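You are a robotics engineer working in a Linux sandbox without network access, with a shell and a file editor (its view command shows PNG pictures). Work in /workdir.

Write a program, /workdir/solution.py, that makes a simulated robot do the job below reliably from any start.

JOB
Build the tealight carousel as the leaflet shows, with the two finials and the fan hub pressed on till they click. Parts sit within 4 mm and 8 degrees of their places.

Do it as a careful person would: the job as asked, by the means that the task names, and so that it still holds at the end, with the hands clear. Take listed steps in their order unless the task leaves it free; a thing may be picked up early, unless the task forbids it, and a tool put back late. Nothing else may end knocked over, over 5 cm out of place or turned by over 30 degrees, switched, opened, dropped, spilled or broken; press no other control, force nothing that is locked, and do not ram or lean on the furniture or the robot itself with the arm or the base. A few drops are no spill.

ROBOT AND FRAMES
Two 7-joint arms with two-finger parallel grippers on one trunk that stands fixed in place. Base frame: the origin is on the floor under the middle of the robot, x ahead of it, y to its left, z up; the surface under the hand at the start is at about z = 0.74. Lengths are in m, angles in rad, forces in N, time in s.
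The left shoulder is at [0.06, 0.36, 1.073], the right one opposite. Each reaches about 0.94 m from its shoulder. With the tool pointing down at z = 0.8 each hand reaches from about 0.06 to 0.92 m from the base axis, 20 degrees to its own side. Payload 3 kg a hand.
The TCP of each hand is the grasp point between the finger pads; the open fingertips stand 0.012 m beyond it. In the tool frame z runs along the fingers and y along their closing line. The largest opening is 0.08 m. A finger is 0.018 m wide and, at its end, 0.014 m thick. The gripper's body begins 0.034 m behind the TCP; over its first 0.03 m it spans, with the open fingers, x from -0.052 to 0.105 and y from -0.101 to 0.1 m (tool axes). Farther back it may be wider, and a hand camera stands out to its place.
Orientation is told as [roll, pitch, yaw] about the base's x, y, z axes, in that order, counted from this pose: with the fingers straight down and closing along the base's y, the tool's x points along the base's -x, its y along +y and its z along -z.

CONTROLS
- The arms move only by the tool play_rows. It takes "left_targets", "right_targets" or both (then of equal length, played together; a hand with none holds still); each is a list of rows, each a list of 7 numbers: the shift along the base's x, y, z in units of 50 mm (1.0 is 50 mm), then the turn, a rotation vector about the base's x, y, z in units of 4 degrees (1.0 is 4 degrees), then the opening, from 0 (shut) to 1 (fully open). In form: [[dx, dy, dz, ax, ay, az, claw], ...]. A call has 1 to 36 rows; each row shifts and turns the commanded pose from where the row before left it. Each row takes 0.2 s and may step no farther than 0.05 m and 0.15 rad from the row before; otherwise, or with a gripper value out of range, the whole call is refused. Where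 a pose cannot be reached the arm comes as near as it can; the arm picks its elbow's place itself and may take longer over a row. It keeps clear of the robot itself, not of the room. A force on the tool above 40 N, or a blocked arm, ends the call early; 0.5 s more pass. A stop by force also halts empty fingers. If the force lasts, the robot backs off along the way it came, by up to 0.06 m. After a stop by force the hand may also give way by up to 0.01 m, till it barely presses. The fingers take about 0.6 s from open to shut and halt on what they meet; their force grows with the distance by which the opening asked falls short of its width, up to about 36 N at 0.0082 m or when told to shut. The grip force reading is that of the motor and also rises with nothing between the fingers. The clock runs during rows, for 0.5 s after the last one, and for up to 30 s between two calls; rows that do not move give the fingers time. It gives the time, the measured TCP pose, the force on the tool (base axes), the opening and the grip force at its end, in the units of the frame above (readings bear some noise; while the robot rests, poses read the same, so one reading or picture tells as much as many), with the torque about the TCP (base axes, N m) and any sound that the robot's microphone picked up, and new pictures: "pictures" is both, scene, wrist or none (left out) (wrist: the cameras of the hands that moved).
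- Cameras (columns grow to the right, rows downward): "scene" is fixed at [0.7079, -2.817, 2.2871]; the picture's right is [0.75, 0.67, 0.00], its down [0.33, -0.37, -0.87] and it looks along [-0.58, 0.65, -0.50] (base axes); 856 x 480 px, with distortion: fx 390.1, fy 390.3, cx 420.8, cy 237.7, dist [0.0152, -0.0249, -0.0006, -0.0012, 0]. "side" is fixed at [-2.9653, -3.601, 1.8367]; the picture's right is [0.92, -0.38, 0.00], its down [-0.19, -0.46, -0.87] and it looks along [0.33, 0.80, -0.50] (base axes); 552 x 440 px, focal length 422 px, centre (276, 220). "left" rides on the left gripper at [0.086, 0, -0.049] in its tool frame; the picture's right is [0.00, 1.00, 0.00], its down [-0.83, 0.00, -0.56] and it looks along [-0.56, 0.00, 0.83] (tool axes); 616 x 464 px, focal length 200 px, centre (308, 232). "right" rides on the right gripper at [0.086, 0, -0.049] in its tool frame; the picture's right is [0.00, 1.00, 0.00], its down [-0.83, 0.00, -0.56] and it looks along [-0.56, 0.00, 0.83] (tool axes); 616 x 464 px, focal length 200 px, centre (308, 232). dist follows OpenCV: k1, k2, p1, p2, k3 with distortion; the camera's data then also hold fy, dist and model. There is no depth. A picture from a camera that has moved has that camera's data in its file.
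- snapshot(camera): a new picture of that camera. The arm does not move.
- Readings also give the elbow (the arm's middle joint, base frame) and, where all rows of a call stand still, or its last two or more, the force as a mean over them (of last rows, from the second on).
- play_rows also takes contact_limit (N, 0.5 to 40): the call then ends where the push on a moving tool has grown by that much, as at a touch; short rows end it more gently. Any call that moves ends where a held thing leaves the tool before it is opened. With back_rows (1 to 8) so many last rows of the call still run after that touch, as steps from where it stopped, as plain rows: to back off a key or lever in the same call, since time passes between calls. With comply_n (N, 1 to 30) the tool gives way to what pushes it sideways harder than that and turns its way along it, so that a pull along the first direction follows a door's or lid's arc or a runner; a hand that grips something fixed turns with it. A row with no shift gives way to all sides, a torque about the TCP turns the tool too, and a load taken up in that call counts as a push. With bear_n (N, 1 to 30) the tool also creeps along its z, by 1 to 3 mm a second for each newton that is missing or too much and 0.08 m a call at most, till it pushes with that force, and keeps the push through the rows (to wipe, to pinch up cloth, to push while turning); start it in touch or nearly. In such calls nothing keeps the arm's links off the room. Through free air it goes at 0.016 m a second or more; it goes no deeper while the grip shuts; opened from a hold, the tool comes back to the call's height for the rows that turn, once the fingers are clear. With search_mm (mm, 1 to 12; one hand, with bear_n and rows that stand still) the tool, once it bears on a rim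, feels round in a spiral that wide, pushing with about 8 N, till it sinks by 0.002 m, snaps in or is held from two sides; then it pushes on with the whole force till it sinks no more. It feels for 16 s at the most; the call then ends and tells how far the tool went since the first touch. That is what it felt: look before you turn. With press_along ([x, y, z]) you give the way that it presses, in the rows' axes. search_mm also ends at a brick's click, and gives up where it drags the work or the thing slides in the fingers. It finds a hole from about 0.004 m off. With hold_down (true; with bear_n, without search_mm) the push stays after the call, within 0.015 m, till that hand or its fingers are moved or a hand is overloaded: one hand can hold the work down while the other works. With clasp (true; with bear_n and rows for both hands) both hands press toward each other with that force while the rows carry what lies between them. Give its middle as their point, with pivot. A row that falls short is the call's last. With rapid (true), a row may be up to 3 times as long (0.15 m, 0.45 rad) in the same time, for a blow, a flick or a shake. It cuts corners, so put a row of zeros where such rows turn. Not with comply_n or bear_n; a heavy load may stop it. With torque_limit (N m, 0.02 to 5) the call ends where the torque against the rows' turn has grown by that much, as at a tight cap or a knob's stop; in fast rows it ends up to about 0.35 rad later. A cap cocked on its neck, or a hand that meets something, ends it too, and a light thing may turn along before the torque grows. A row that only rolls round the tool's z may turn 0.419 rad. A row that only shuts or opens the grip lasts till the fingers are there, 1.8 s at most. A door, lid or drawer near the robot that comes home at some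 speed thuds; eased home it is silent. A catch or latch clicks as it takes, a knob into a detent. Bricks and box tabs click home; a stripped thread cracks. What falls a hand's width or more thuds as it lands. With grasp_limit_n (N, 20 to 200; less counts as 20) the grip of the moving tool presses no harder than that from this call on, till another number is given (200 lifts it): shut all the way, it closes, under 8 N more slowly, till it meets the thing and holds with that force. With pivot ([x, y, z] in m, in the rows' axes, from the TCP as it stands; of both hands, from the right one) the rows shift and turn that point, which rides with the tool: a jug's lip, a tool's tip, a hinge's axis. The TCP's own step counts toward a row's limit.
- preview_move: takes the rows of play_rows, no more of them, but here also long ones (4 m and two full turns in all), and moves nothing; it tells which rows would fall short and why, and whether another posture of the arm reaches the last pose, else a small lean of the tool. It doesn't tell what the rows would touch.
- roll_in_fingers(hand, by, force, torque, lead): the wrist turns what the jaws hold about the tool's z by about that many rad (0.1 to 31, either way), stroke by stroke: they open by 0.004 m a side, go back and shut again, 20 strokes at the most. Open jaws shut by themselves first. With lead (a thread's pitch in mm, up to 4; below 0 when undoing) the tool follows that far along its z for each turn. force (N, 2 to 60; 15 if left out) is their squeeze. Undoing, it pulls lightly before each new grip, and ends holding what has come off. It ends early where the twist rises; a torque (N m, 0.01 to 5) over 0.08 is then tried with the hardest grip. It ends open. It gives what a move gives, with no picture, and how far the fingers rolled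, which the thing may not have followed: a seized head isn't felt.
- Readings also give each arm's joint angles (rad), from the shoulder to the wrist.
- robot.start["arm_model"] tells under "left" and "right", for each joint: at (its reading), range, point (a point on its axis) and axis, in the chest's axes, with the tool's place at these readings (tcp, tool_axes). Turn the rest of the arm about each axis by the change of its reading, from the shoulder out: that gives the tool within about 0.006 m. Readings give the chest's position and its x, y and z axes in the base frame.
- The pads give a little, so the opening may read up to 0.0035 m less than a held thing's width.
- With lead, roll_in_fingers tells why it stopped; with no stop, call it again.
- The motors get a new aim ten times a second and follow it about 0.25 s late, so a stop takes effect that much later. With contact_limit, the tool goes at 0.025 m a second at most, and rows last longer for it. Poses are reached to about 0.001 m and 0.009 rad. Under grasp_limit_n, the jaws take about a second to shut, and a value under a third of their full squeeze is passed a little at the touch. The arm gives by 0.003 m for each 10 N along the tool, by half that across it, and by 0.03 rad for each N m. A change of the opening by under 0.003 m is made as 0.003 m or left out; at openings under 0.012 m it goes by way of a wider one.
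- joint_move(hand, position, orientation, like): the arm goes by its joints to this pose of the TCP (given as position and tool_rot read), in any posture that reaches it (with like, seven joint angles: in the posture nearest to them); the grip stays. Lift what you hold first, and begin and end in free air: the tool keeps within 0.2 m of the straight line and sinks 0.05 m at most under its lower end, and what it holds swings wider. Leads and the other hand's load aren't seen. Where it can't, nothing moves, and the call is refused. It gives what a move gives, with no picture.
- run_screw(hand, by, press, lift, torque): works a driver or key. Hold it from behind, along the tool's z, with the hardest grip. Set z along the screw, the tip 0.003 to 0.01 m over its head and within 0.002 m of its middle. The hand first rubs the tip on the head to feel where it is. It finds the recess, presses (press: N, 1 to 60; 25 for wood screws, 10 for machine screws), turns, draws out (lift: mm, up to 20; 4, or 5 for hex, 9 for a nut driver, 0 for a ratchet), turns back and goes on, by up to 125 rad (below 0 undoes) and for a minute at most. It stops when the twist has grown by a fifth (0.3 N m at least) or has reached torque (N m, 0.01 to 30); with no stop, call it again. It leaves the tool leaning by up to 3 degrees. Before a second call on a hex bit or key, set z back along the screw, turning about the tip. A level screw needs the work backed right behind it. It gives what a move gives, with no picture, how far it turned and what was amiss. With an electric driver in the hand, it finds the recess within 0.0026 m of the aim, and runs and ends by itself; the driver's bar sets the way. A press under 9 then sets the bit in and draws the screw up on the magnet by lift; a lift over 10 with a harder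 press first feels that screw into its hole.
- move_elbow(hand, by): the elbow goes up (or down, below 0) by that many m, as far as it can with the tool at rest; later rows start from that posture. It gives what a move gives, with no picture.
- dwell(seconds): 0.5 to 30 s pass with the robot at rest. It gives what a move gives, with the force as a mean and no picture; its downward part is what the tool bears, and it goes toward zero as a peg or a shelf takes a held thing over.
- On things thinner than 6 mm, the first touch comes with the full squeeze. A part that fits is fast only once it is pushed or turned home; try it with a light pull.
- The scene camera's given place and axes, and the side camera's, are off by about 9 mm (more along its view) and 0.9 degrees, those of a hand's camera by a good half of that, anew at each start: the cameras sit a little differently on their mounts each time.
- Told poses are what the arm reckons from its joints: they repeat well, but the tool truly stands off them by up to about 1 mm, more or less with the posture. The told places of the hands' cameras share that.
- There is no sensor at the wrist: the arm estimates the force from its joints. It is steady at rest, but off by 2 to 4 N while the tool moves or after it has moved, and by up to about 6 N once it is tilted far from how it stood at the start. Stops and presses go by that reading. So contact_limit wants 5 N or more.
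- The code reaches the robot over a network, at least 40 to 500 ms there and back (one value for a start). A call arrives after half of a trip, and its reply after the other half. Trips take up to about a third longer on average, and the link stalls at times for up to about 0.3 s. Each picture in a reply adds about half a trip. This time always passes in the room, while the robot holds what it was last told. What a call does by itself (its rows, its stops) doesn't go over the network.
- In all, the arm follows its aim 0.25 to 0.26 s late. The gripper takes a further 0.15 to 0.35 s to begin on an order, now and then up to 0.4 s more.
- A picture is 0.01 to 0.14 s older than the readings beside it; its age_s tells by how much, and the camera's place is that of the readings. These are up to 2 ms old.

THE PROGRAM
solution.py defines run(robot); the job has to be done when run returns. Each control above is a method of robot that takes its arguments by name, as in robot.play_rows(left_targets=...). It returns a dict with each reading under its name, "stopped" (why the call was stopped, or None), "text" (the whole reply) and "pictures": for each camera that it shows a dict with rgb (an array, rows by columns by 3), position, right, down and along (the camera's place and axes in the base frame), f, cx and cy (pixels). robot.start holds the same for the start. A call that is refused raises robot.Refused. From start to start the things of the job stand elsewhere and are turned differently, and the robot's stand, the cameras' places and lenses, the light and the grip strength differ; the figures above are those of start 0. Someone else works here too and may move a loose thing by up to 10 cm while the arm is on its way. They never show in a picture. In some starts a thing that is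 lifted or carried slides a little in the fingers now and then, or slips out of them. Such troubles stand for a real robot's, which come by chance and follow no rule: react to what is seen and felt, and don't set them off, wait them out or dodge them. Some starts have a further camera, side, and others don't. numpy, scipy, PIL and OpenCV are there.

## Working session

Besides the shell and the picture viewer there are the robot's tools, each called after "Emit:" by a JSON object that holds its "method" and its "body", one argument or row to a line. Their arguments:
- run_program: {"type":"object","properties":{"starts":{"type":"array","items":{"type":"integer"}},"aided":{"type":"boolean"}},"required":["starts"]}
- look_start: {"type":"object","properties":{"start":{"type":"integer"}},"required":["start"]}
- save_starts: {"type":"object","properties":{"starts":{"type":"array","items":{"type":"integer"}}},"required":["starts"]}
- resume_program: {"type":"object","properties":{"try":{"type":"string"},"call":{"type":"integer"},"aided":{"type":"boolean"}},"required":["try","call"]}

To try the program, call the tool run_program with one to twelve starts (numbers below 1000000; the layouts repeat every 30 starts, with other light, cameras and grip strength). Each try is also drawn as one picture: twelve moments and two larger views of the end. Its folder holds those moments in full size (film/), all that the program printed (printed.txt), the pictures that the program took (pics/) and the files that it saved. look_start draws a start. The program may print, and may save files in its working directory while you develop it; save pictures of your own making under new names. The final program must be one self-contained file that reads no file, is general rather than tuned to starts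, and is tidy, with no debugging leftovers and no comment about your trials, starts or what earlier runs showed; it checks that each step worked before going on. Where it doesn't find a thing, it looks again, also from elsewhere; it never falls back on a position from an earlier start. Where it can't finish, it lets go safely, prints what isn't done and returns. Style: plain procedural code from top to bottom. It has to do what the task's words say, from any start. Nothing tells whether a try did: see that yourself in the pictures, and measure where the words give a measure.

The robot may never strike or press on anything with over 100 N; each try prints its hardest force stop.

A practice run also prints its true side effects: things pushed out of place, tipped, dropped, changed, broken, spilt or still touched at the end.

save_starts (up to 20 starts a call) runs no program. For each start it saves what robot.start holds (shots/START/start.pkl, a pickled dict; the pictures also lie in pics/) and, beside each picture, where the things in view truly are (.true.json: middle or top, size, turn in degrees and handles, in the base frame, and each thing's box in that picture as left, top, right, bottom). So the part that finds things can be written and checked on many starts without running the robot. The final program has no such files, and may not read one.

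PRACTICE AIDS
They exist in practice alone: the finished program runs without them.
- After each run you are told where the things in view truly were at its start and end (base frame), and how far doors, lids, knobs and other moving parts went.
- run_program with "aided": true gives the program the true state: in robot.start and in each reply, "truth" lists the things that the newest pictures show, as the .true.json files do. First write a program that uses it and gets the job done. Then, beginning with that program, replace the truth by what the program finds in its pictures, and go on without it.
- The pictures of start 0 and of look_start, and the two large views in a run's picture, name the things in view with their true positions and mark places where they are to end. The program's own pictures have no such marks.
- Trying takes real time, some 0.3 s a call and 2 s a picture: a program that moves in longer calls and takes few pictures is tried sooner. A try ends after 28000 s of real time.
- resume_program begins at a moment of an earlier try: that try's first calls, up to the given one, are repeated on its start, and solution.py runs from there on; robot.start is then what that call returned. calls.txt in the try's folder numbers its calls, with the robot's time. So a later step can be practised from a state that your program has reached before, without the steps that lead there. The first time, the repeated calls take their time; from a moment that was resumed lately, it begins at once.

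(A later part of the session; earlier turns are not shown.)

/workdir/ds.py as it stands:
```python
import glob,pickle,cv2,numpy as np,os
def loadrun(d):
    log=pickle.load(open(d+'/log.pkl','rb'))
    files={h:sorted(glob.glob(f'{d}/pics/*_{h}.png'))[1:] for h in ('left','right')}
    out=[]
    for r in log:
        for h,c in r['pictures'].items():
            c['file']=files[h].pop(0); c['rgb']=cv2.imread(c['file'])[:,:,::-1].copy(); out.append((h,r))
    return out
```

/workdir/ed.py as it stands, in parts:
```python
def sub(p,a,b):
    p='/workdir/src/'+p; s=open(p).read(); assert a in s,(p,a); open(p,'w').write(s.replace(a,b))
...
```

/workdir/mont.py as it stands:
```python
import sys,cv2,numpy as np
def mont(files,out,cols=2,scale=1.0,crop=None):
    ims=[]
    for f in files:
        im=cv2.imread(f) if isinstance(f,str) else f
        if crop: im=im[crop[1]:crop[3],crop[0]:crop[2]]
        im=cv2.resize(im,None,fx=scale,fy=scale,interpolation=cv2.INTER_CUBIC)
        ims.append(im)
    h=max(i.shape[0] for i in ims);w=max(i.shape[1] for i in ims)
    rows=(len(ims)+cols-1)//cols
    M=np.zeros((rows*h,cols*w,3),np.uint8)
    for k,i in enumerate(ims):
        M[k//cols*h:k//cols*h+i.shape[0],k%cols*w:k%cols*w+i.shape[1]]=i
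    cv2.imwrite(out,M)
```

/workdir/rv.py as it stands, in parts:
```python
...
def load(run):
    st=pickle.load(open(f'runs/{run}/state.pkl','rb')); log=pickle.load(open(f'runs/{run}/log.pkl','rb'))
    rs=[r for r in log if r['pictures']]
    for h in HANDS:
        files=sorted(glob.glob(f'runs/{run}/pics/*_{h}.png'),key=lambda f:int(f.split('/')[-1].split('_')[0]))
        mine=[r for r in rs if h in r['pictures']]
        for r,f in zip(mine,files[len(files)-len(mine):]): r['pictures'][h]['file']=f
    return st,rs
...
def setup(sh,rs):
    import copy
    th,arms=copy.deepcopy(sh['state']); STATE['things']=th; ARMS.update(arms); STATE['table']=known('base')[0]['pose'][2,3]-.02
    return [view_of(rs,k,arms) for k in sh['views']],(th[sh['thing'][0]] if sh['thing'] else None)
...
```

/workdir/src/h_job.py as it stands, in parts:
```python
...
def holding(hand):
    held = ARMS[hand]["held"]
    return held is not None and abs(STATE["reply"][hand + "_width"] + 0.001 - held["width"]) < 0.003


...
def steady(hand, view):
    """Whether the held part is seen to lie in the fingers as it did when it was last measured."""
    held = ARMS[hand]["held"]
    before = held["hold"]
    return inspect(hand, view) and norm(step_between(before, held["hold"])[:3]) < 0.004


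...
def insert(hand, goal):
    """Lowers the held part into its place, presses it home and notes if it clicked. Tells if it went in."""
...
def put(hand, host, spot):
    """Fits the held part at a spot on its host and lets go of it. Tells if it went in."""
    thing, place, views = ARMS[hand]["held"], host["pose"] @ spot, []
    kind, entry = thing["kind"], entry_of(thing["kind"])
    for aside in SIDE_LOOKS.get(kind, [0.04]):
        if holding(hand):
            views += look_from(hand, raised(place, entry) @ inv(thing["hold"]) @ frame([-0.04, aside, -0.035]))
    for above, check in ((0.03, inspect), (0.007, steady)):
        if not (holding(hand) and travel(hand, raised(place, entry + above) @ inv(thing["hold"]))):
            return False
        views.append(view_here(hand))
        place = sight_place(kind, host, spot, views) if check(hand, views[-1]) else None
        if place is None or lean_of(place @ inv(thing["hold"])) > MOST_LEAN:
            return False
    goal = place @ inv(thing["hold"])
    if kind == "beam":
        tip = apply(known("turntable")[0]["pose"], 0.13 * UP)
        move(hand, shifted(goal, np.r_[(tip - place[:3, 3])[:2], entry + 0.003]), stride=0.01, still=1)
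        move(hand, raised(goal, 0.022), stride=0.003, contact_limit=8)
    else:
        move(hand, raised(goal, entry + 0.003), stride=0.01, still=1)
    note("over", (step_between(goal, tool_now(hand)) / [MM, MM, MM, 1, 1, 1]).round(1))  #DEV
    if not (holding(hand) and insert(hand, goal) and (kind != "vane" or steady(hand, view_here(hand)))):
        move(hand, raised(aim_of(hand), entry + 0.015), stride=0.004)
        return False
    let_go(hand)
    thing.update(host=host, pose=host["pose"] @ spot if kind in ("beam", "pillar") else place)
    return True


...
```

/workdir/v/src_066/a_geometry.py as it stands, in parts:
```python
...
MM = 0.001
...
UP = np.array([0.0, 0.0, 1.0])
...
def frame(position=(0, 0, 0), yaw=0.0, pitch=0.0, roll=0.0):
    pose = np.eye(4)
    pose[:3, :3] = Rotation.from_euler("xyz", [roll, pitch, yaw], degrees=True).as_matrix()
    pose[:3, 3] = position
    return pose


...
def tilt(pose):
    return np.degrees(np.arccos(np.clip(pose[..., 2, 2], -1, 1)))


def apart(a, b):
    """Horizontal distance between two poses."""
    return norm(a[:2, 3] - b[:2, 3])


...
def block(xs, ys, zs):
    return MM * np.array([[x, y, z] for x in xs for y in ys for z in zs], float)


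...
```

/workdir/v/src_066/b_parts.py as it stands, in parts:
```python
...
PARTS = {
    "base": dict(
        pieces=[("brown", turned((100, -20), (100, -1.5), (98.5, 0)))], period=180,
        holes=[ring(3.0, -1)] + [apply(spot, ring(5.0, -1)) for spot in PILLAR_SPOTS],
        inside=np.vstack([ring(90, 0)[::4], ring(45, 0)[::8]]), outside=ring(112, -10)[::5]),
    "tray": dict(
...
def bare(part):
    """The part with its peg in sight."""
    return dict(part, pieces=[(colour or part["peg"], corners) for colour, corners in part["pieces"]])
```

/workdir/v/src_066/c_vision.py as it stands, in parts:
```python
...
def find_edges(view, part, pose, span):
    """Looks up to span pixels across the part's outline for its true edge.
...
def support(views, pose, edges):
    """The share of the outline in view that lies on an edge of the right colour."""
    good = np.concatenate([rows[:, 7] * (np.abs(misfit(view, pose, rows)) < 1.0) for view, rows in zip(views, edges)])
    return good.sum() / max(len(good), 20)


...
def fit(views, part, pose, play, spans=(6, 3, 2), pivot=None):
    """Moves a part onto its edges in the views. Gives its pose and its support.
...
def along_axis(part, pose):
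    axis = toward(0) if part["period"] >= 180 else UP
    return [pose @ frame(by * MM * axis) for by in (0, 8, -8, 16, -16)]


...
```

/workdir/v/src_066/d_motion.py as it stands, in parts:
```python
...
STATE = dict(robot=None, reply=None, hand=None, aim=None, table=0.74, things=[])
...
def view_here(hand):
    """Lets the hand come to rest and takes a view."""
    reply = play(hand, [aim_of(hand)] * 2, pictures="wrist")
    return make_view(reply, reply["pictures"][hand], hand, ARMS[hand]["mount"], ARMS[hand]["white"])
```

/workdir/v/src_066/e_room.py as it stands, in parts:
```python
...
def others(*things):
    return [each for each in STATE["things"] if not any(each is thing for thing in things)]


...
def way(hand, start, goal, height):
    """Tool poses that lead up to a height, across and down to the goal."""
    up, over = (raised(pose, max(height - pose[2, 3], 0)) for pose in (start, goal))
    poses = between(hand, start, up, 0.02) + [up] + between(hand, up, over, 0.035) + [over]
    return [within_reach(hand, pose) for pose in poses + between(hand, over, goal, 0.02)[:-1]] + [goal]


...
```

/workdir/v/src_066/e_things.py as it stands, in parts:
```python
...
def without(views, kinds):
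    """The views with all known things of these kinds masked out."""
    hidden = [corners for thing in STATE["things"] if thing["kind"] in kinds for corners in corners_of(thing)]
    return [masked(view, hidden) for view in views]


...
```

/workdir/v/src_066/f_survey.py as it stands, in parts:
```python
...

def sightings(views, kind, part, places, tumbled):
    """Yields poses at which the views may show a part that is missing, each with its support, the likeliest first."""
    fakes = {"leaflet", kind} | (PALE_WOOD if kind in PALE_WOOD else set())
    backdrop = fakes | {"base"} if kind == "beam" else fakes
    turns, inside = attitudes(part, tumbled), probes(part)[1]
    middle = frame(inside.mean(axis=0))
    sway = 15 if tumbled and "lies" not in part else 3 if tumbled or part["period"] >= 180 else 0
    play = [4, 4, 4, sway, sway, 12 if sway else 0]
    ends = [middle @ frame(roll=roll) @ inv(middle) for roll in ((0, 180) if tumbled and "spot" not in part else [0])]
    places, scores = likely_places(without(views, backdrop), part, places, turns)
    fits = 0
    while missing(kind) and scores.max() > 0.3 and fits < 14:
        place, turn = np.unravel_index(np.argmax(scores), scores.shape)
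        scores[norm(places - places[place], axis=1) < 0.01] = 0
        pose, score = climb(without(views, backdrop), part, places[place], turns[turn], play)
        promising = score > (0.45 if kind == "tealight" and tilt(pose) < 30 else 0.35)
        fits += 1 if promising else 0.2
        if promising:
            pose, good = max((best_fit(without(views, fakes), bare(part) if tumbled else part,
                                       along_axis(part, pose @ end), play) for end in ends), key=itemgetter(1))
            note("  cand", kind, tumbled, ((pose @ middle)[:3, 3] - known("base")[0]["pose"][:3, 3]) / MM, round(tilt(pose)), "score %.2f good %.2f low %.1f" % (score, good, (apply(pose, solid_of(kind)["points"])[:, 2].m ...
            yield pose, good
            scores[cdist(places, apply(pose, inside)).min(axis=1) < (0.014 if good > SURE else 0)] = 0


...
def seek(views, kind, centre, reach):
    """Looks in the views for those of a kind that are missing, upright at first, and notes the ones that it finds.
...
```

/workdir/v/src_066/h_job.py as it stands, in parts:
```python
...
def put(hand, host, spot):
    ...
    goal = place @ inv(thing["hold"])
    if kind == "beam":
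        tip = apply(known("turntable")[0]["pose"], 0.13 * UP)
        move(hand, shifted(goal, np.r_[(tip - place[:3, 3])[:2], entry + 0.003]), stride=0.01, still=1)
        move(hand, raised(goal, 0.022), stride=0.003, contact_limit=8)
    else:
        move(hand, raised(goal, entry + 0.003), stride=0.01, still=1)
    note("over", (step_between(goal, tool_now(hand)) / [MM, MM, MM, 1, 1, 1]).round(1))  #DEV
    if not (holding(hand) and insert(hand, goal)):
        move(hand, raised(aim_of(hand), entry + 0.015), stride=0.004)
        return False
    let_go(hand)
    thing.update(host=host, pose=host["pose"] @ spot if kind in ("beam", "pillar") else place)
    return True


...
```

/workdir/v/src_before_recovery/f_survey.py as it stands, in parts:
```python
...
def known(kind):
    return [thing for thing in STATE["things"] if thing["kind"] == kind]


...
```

View /workdir/v/r.png

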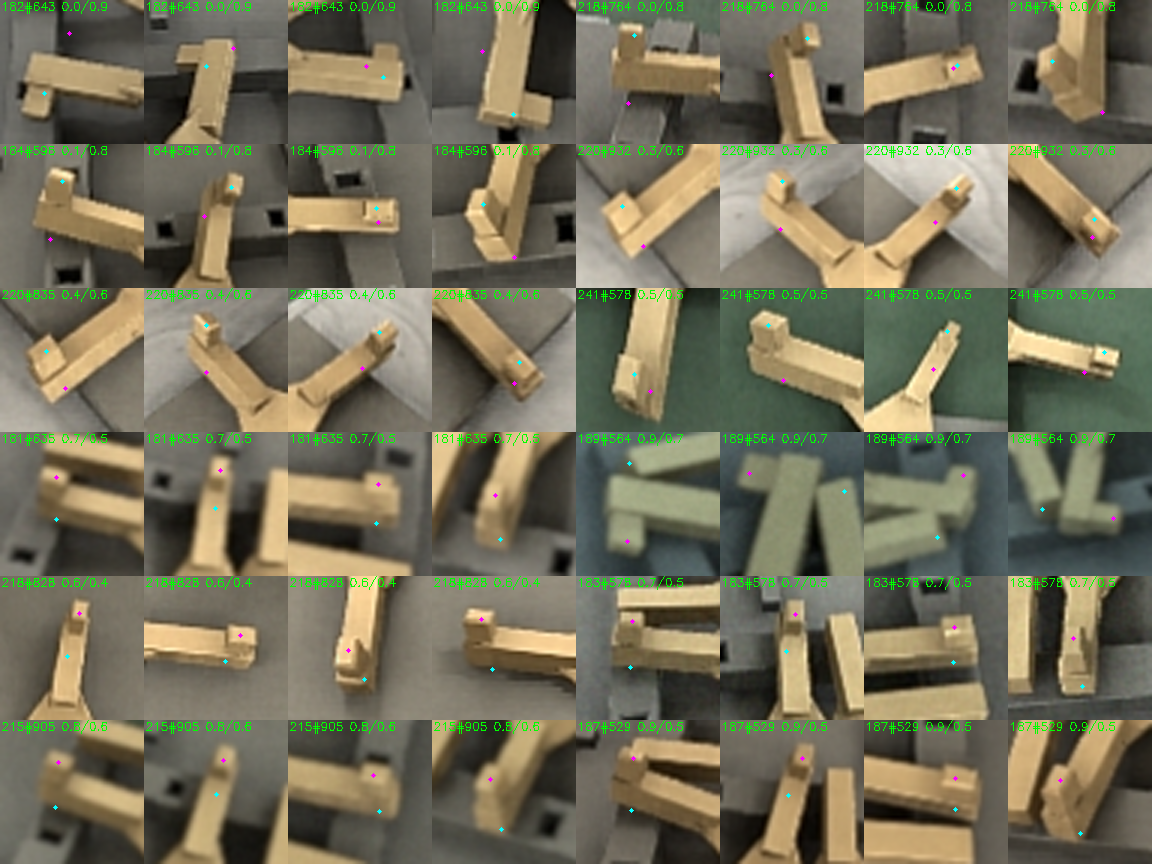

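```bash
cd /workdir && cat > t58.py <<'E'
from rv import *
import dev,multiprocessing as mp
dev.note=lambda *a:None; dev.record=lambda *a:None
OVER=frame([0,0,11.7*MM],roll=180); TIP=block((-3,0,3),(-1.5,1.5),[-8.5])
TAB=dict(PARTS['vane'],pieces=[(None if c else 'pine',k) for c,k in PARTS['vane']['pieces']])
R=pickle.load(open('v/t56.pkl','rb'))
def one(run):
    st,rs=load(run); out=[]
    for r in R:
        if r[0]!=run: continue
        sh=[s for s in st['shots'] if s['call']==r[1] and s['tag']==r[2]][0]; views,_=setup(sh,rs); vs=without(views,['leaflet']); e=[]
        for q in (r[7],r[7]@OVER):
            q=fit(vs,bare(PARTS['vane']),q,[1,1,1,3,3,3],(3,2))[0]
            ed=[find_edges(v,TAB,q,2) for v in vs]; e+=[support(vs,q,ed),sum(map(len,ed))]
        out.append(r+tuple(e))
    return out
if __name__=='__main__':
    with mp.Pool(2) as p: Q=sum(p.map(one,sorted({r[0] for r in R})),[])
    pickle.dump(Q,open('v/t58.pkl','wb'))
    for name,sel in (('rack',[r for r in Q if r[2]=='survey']),('hub',[r for r in Q if r[3]])):
        print(name,len(sel),'tilt',np.percentile([r[4] for r in sel],[50,95,100]),'down',np.percentile([r[8] for r in sel],[0,50,100]),'up',np.percentile([r[10] for r in sel],[0,50,95,100]))
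    F=sorted([r for r in Q if r[2]=='search' and not r[3] and r[4]>5],key=lambda r:r[8]-r[10])
    print(' | '.join('%s#%d t%.0f %.2f(%d)/%.2f(%d)'%(r[0][-3:],r[1],r[4],*r[8:]) for r in F[:22]))
    print('wrong-way support among the rest: max %.2f'%max(r[10] for r in F[6:]))
E
timeout 500 python3 t58.py
```

```text
rack 150 tilt [3.2  3.9  4.37] down [0.   0.12 0.37] up [0.04 0.16 0.38 0.5 ]
hub 22 tilt [0.98 1.94 1.94] down [0.   0.05 0.24] up [0.   0.03 0.34 0.44]
241#578 t20 0.20(12)/0.93(27) | 220#932 t8 0.18(11)/0.75(20) | 184#596 t24 0.26(21)/0.83(23) | 218#764 t24 0.12(24)/0.65(26) | 220#835 t8 0.18(14)/0.63(25) | 182#643 t148 0.11(23)/0.26(24) | 241#634 t14 0.30(12)/0.24(25) | 220#991 t19 0.45(11)/0.28(24) | 217#741 t8 0.45(13)/0.25(21) | 241#633 t13 0.40(16)/0.19(25) | 184#625 t10 0.60(17)/0.38(24) | 186#577 t13 0.51(17)/0.23(22) | 183#636 t26 0.72(19)/0.41(27) | 217#710 t171 0.77(26)/0.43(19) | 183#607 t23 0.45(17)/0.11(22) | 218#644 t25 0.60(18)/0.25(26) | 185#685 t22 0.60(16)/0.20(23) | 190#557 t21 0.73(19)/0.32(22) | 218#867 t23 0.50(19)/0.09(21) | 219#758 t22 0.69(23)/0.27(27) | 220#1043 t30 0.60(15)/0.17(22) | 185#714 t126 0.53(42)/0.07(37)
wrong-way support among the rest: max 0.43
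```

```bash
cd /workdir && python3 - <<'E'
from ed import *
sub('h_job.py','''    if not (holding(hand) and insert(hand, goal) and (kind != "vane" or steady(hand, view_here(hand)))):
''','''    if not (holding(hand) and insert(hand, goal)):
''')
sub('f_survey.py','''def sightings(views''','''def right_way_up(views, pose):
    """A fallen vane's pose or that pose rolled over, as its tab shows; the rest of it looks alike either way."""
    vane = PARTS["vane"]
    tab = dict(vane, pieces=[(None if colour else vane["peg"], corners) for colour, corners in vane["pieces"]])
    poses = [fit(views, bare(vane), start, [1, 1, 1, 3, 3, 3], (3, 2))[0]
             for start in (pose, pose @ frame(11.7 * MM * UP, roll=180))]
    return max(poses, key=lambda each: support(views, each, [find_edges(view, tab, each, 2) for view in views]))


def sightings(views''')
sub('f_survey.py','''                                       along_axis(part, pose @ end), play) for end in ends), key=itemgetter(1))
''','''                                       along_axis(part, pose @ end), play) for end in ends), key=itemgetter(1))
            if kind == "vane" and tilt(pose) > 6:
                pose = right_way_up(without(views, fakes), pose)
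''')
E
cat > t59.py <<'E'
# re-find the fallen vanes of t56 with the present seek
from rv import *
import dev,multiprocessing as mp
dev.note=lambda *a:None; dev.record=lambda *a:None
Q=pickle.load(open('v/t58.pkl','rb')); F=sorted([r for r in Q if r[2]=='search' and not r[3] and r[4]>5],key=lambda r:r[8]-r[10])
def one(k):
    r=F[k]; st,rs=load(r[0]); sh=[s for s in st['shots'] if s['call']==r[1] and s['tag']=='search'][0]; views,_=setup(sh,rs)
    t=[t for t in known('vane') if norm(t['pose']-r[7])<1e-4][0]; STATE['things']=others(t); n=len(known('vane'))
    seek(views,'vane',np.mean([v['camera'][:3,3] for v in views],0),[.18,.18])
    new=min(known('vane')[n:],key=lambda x:apart(x['pose'],r[7]),default=None)
    if new is None: return '%s#%d NONE'%(r[0][-3:],r[1])
    a=tilt(inv(new['pose'])@r[7]); ok=(a>150) if k<6 else a<25
    return None if ok and k>=6 else '%s#%d t%.0f->%.0f %s'%(r[0][-3:],r[1],r[4],tilt(new['pose']),'flipped ok' if ok else 'BAD %.0f d%.0f'%(a,apart(new['pose'],r[7])/MM))
if __name__=='__main__':
    with mp.Pool(2) as p:
        for l in p.imap(one,range(len(F))):
            if l: print(l,flush=True)
E
time OMP_NUM_THREADS=1 OPENBLAS_NUM_THREADS=1 timeout 570 python3 t59.py
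```

```text
241#578 t20->157 flipped ok
220#932 t8->171 flipped ok
184#596 t24->154 flipped ok
218#764 t24->153 flipped ok
220#835 t8->172 flipped ok
182#643 t148->78 BAD 127 d11
185#714 NONE
189#564 NONE
real	1m57.660s
user	3m37.599s
sys	0m4.959s
```

```bash
cd /workdir && cat > t60.py <<'E'
from t59 import *
keep=dev.right_way_up
for name,f in (('old',lambda v,p:p),('new',keep)):
    dev.right_way_up=f
    for k,r in enumerate(F):
        if (r[0][-3:],r[1]) in (('185',714),('189',564),('182',643)):
            N=[]; dev.note=lambda *a:N.append(a)
            print(name,r[0][-3:],one(k),[(a[4],a[5],a[6]) for a in N if 'cand' in a[0] and float(a[5].split()[3])>.5][:4])
E
timeout 300 python3 t60.py | sed 's/np\.//g' | cut -c1-330
```

```text
old 182 182#643 t148->78 BAD 127 d11 [(19, 'score 0.74 good 0.54 low 6.9', False_), (19, 'score 0.64 good 0.51 low 6.1', False_), (14, 'score 0.59 good 0.52 low 6.9', False_), (161, 'score 0.78 good 0.52 low 19.1', True_)]
old 185 185#714 NONE [(18, 'score 0.68 good 0.52 low 9.7', False_)]
old 189 189#564 NONE []
new 182 182#643 t148->78 BAD 127 d11 [(21, 'score 0.74 good 0.54 low 5.4', False_), (21, 'score 0.64 good 0.51 low 4.4', False_), (16, 'score 0.59 good 0.52 low 7.0', False_), (161, 'score 0.78 good 0.52 low 18.6', True_)]
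new 185 185#714 NONE [(20, 'score 0.68 good 0.52 low 9.5', False_)]
new 189 189#564 NONE []
```

```bash
cd /workdir && ls && cat build.py && diff -r src v/src_066 | head -120 && cat x/only1.py
```

```text
__pycache__
ba.py
build.py
cal0_left_cam.pkl
cal0_left_mix.pkl
cal0_left_tool.pkl
cal0_right_cam.pkl
cal0_right_mix.pkl
cal0_right_tool.pkl
cs.py
dev.py
ds.py
ed.py
geo.py
lib0.py
m1.py
m2.py
mont.py
nf.py
notes.txt
ns.sh
nv.py
pics
rc.py
rs.py
runs
rv.py
rz.py
shape.py
shots
slips.py
solution.py
src
start0
sv.py
t1.py
t10.py
t11.py
t12.py
t13.py
t14.py
t15.py
t16.py
t17.py
t18.py
t19.py
t2.py
t20.py
t21.py
t22.py
t23.py
t24.py
t25.py
t26.py
t27.py
t28.py
t29.py
t3.py
t30.py
t31.py
t32.py
t33.py
t34.py
t35.py
t36.py
t37.py
t38.py
t39.py
t4.py
t40.py
t41.py
t42.py
t43.py
t44.py
t45.py
t46.py
t47.py
t48.py
t49.py
t5.py
t50.py
t51.py
t52.py
t53.py
t54.py
t55.py
t56.py
t57.py
t58.py
t59.py
t6.py
t60.py
t7.py
t8.py
t9.py
truth.py
v
vw.py
x
#!/usr/bin/env python3
# build.py final | dev [extra files] | resume RUN:CALL[:refind] ... [extra files]
import sys,glob,pickle,base64,os
import numpy as np
text=''.join(open(f).read() for f in sorted(glob.glob('/workdir/src/[a-y]_*.py')))
mode=sys.argv[1]; extra=sys.argv[2:]
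if mode=='final':
    text=''.join(l for l in text.splitlines(True) if '#DEV' not in l)
else:
    resumes=[]
    for spec in [e for e in extra if ':' in e]:
        run,call,*refind=spec.split(':'); call=int(call)
        st=pickle.load(open(f'/workdir/runs/{run}/state.pkl','rb'))
        log=pickle.load(open(f'/workdir/runs/{run}/log.pkl','rb'))
        r=log[call-1-st.get('offset',0)]
        k=call-1-st.get('offset',0)
        while 'left_position' not in log[k]: k-=1
        r=log[k]
        key=[float(x) for x in list(r['left_position'])+list(r['right_position'])+[r['time']/1000]]
        resumes.append((call,base64.b64encode(st['checks'][call]).decode(),key,refind))
    extra=[e for e in extra if ':' not in e]
    text+=''.join(open(f).read() for f in extra)+open('/workdir/x/common.py').read()+f'RESUMES = {resumes!r}\n'
open('/workdir/solution.py','w').write(text.rstrip()+'\n')
diff -r src/f_survey.py v/src_066/f_survey.py
95,103d94
< def right_way_up(views, pose):
<     """A fallen vane's pose or that pose rolled over, as its tab shows; the rest of it looks alike either way."""
<     vane = PARTS["vane"]
<     tab = dict(vane, pieces=[(None if colour else vane["peg"], corners) for colour, corners in vane["pieces"]])
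<     poses = [fit(views, bare(vane), start, [1, 1, 1, 3, 3, 3], (3, 2))[0]
<              for start in (pose, pose @ frame(11.7 * MM * UP, roll=180))]
<     return max(poses, key=lambda each: support(views, each, [find_edges(view, tab, each, 2) for view in views]))
< 
< 
124,125d114
<             if kind == "vane" and tilt(pose) > 6:
<                 pose = right_way_up(without(views, fakes), pose)
diff -r src/h_job.py v/src_066/h_job.py
32,38d31
< def steady(hand, view):
<     """Whether the held part is seen to lie in the fingers as it did when it was last measured."""
<     held = ARMS[hand]["held"]
<     before = held["hold"]
<     return inspect(hand, view) and norm(step_between(before, held["hold"])[:3]) < 0.004
< 
< 
140c133
<     for above, check in ((0.03, inspect), (0.007, steady)):
---
>     for above in (0.03, 0.007):
144c137,138
<         place = sight_place(kind, host, spot, views) if check(hand, views[-1]) else None
---
>         former_hold = thing["hold"]
>         place = sight_place(kind, host, spot, views) if inspect(hand, views[-1]) else None
146a141,142
>     if norm(step_between(former_hold, thing["hold"])[:3]) > 0.004:
>         return False

class OnlyFirst:
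    kind = None
    def __contains__(self, tag):
        self.kind = self.kind or tag
        return tag == self.kind
ONLY = OnlyFirst()
```

```bash
cd /workdir && ./build.py resume 066_start241:578:vane x/only1.py && python3 -m py_compile solution.py && wc -l solution.py && cat x/common.py | head -120
```

```text
1893 solution.py


import pickle, base64, copy, time, traceback
LOG, SHOTS, CHECKS, VIEWS = [], [], {}, []
NOTES = open("notes.txt", "w")
OFFSET = [0]
FAULT = globals().get("FAULT")
T0 = time.time()
def note(*a):
    print(*[np.round(x, 4).tolist() if isinstance(x, np.ndarray) else x for x in a], file=NOTES, flush=True)
def say(*a):
    if a[0] != "enough": return note("SAY", *a)
    note("SAY", *a); print(*a)
class Spy:
    def __init__(self, robot):
        self.robot = robot; self.start = robot.start; self.Refused = robot.Refused
    def __getattr__(self, name):
        def call(**k):
            try:
                r = (name == "play_rows" and FAULT and FAULT(self.robot, k)) or getattr(self.robot, name)(**k)
            except self.Refused as e:
                note("  refused", name, e); raise
            if name in ("play_rows", "joint_move", "move_elbow"):
                h = "left" if "left_targets" in k or k.get("hand") == "left" else "right"
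                extra = {a: b for a, b in r.items() if not a.startswith(("left_", "right_", "chest")) and "allow a turn" not in a and "head pan" not in a and "stops so far" not in a and a not in ("time", "stopped", "text", "pictures", "truth", "head pan tilt")}
                note("  #%d" % (len(LOG) + 1 + OFFSET[0]), name[0], h[0], len(k.get(h + "_targets", [])), {a: b for a, b in k.items() if "targets" not in a and a != "pictures"} or "",
                     "t=%.1f" % r["time"], r[h + "_position"], np.degrees(r[h + "_tool_rot"]).round(1), "F", np.array(r[h + "_ft_force"]).round(1), "w", r[h + "_width"], r[h + "_grip_force"], r["stopped"] or "", extra or "", r[h + "_elbow"] if name == "move_elbow" else "", "PIC%d" % len(VIEWS) if r.get("pictures") else "")
            elif "fall short" in r.get("text", ""):
                note("  preview", r["text"][:300].replace("\n", " "))
            LOG.append({**r, "pictures": {c: {a: b for a, b in p.items() if a != "rgb"} for c, p in r.get("pictures", {}).items()}})
            return r
        return call
plain_view = make_view
def make_view(*a):
    view = plain_view(*a)
    view["index"] = len(VIEWS)
    VIEWS.append(len(LOG) - 1)
    return view
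def record(tag, thing, views, pose, good):
    things = copy.deepcopy((STATE["things"], ARMS))
    SHOTS.append(dict(tag=tag, call=len(LOG) + OFFSET[0], thing=[k for k, t in enumerate(STATE["things"]) if t is thing], kind=thing["kind"], views=[v["index"] for v in views], pose=pose, good=good, state=things))
class Enough(Exception):
    pass
def checkpoint(tag):
    n = len(LOG) + OFFSET[0]
    if tag not in globals().get("ONLY", STEPS):
        raise Enough()
    note("CHECKPOINT", n, tag, "real %.0f" % (time.time() - T0))
    CHECKS[n] = pickle.dumps((ARMS, {k: v for k, v in STATE.items() if k not in ("robot", "views", "reply")}))
plain_stock = take_stock
def take_stock():
    r = STATE["robot"].start
    if not RESUMES or r["time"] < 1:
        return plain_stock()
    key = np.r_[r["left_position"], r["right_position"], r["time"] / 1000]
    call, blob, _, refind = min(RESUMES, key=lambda each: norm(key - each[2]))
    arms, state = pickle.loads(base64.b64decode(blob))
    OFFSET[0] = call
    ARMS.update(arms); STATE.update(state)
    for kind in refind:
        thing = [t for t in known(kind) if not t["host"]][-1]
        STATE["things"] = others(thing)
        search(middle_of(thing), [kind])
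    return True
plain_run = run
def run(robot):
    try:
        plain_run(Spy(robot))
    except Enough:
        say("enough")
    except Exception:
        note(traceback.format_exc()); print(traceback.format_exc()[-600:])
    finally:
        pickle.dump(LOG, open("log.pkl", "wb"))
        pickle.dump(dict(offset=OFFSET[0], shots=SHOTS, checks=CHECKS, things=STATE["things"], arms=ARMS), open("state.pkl", "wb"))
```

Emit:
{"method": "resume_program", "body": {
  "try": "066_start241",
  "call": 578,
  "aided": false
}}

```text
start 241: the program ran to its end; ended at 1336 s after 215 calls; force stops 0; side effects: none; picture: runs/068_start241/film.png
truly, at the start (base frame, m): carousel base middle [0.694, 0.152, 0.75], turned -89.0 degrees; carousel turntable middle [0.72, -0.165, 0.817], turned -90.0 degrees; green wooden tree middle [0.603, -0.1, 0.778], turned -90.0 degrees; green wooden tree middle [0.603, -0.153, 0.778], turned -90.0 degrees; green wooden tree middle [0.553, -0.267, 0.768], turned -49.0 degrees; turned pillar middle [0.75, -0.007, 0.808], turned -90.0 degrees; turned pillar middle [0.75, -0.063, 0.808], turned -90.0 degrees; cross beam middle [0.638, 0.383, 0.772], turned 0.0 degrees; fan vane middle [0.518, 0.479, 0.775], turned 90.0 degrees; fan vane middle [0.566, 0.479, 0.775], turned 90.0 degrees; fan vane middle [0.614, 0.479, 0.775], turned 90.0 degrees; fan vane middle [0.662, 0.479, 0.775], turned 90.0 degrees; fan vane middle [0.71, 0.479, 0.775], turned 90.0 degrees; fan vane middle [0.758, 0.479, 0.775], turned 90.0 degrees; cream tealight middle [0.495, 0.353, 0.766], turned -175.0 degrees; cream tealight middle [0.607, 0.275, 0.759], turned 0.0 degrees
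truly, at the end (base frame, m): carousel base middle [0.696, 0.154, 0.75], turned -92.0 degrees; carousel turntable middle [0.696, 0.155, 0.819], turned -97.0 degrees; green wooden tree middle [0.715, 0.179, 0.794], turned 100.0 degrees; green wooden tree middle [0.709, 0.126, 0.794], turned -8.0 degrees; green wooden tree middle [0.666, 0.158, 0.794], turned 37.0 degrees; turned pillar middle [0.699, 0.234, 0.81], turned -76.0 degrees; turned pillar middle [0.694, 0.074, 0.81], turned -76.0 degrees; cross beam middle [0.696, 0.154, 0.861], turned -92.0 degrees; fan vane middle [0.636, 0.127, 0.909], turned -156.0 degrees; fan vane middle [0.751, 0.116, 0.909], turned -36.0 degrees; fan vane middle [0.757, 0.183, 0.909], turned 24.0 degrees; fan vane middle [0.642, 0.194, 0.909], turned 144.0 degrees; fan vane middle [0.703, 0.222, 0.908], turned 84.0 degrees; fan vane middle [0.69, 0.089, 0.909], turned -96.0 degrees; cream tealight middle [0.755, 0.199, 0.761], turned -175.0 degrees; cream tealight middle [0.751, 0.106, 0.761], turned 98.0 degrees
The carousel is built.
```

```bash
cd /workdir && grep -n "CHECKPOINT\|SAY" runs/068_start241/notes.txt | head -40
```

```text
12:CHECKPOINT 591 vane real 13
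35:SAY setback vane at call 611 shunt
49:CHECKPOINT 626 vane real 58
72:SAY setback vane at call 649 shunt
87:CHECKPOINT 665 vane real 91
126:CHECKPOINT 695 vane real 116
170:CHECKPOINT 729 vane real 146
212:CHECKPOINT 760 vane real 172
```

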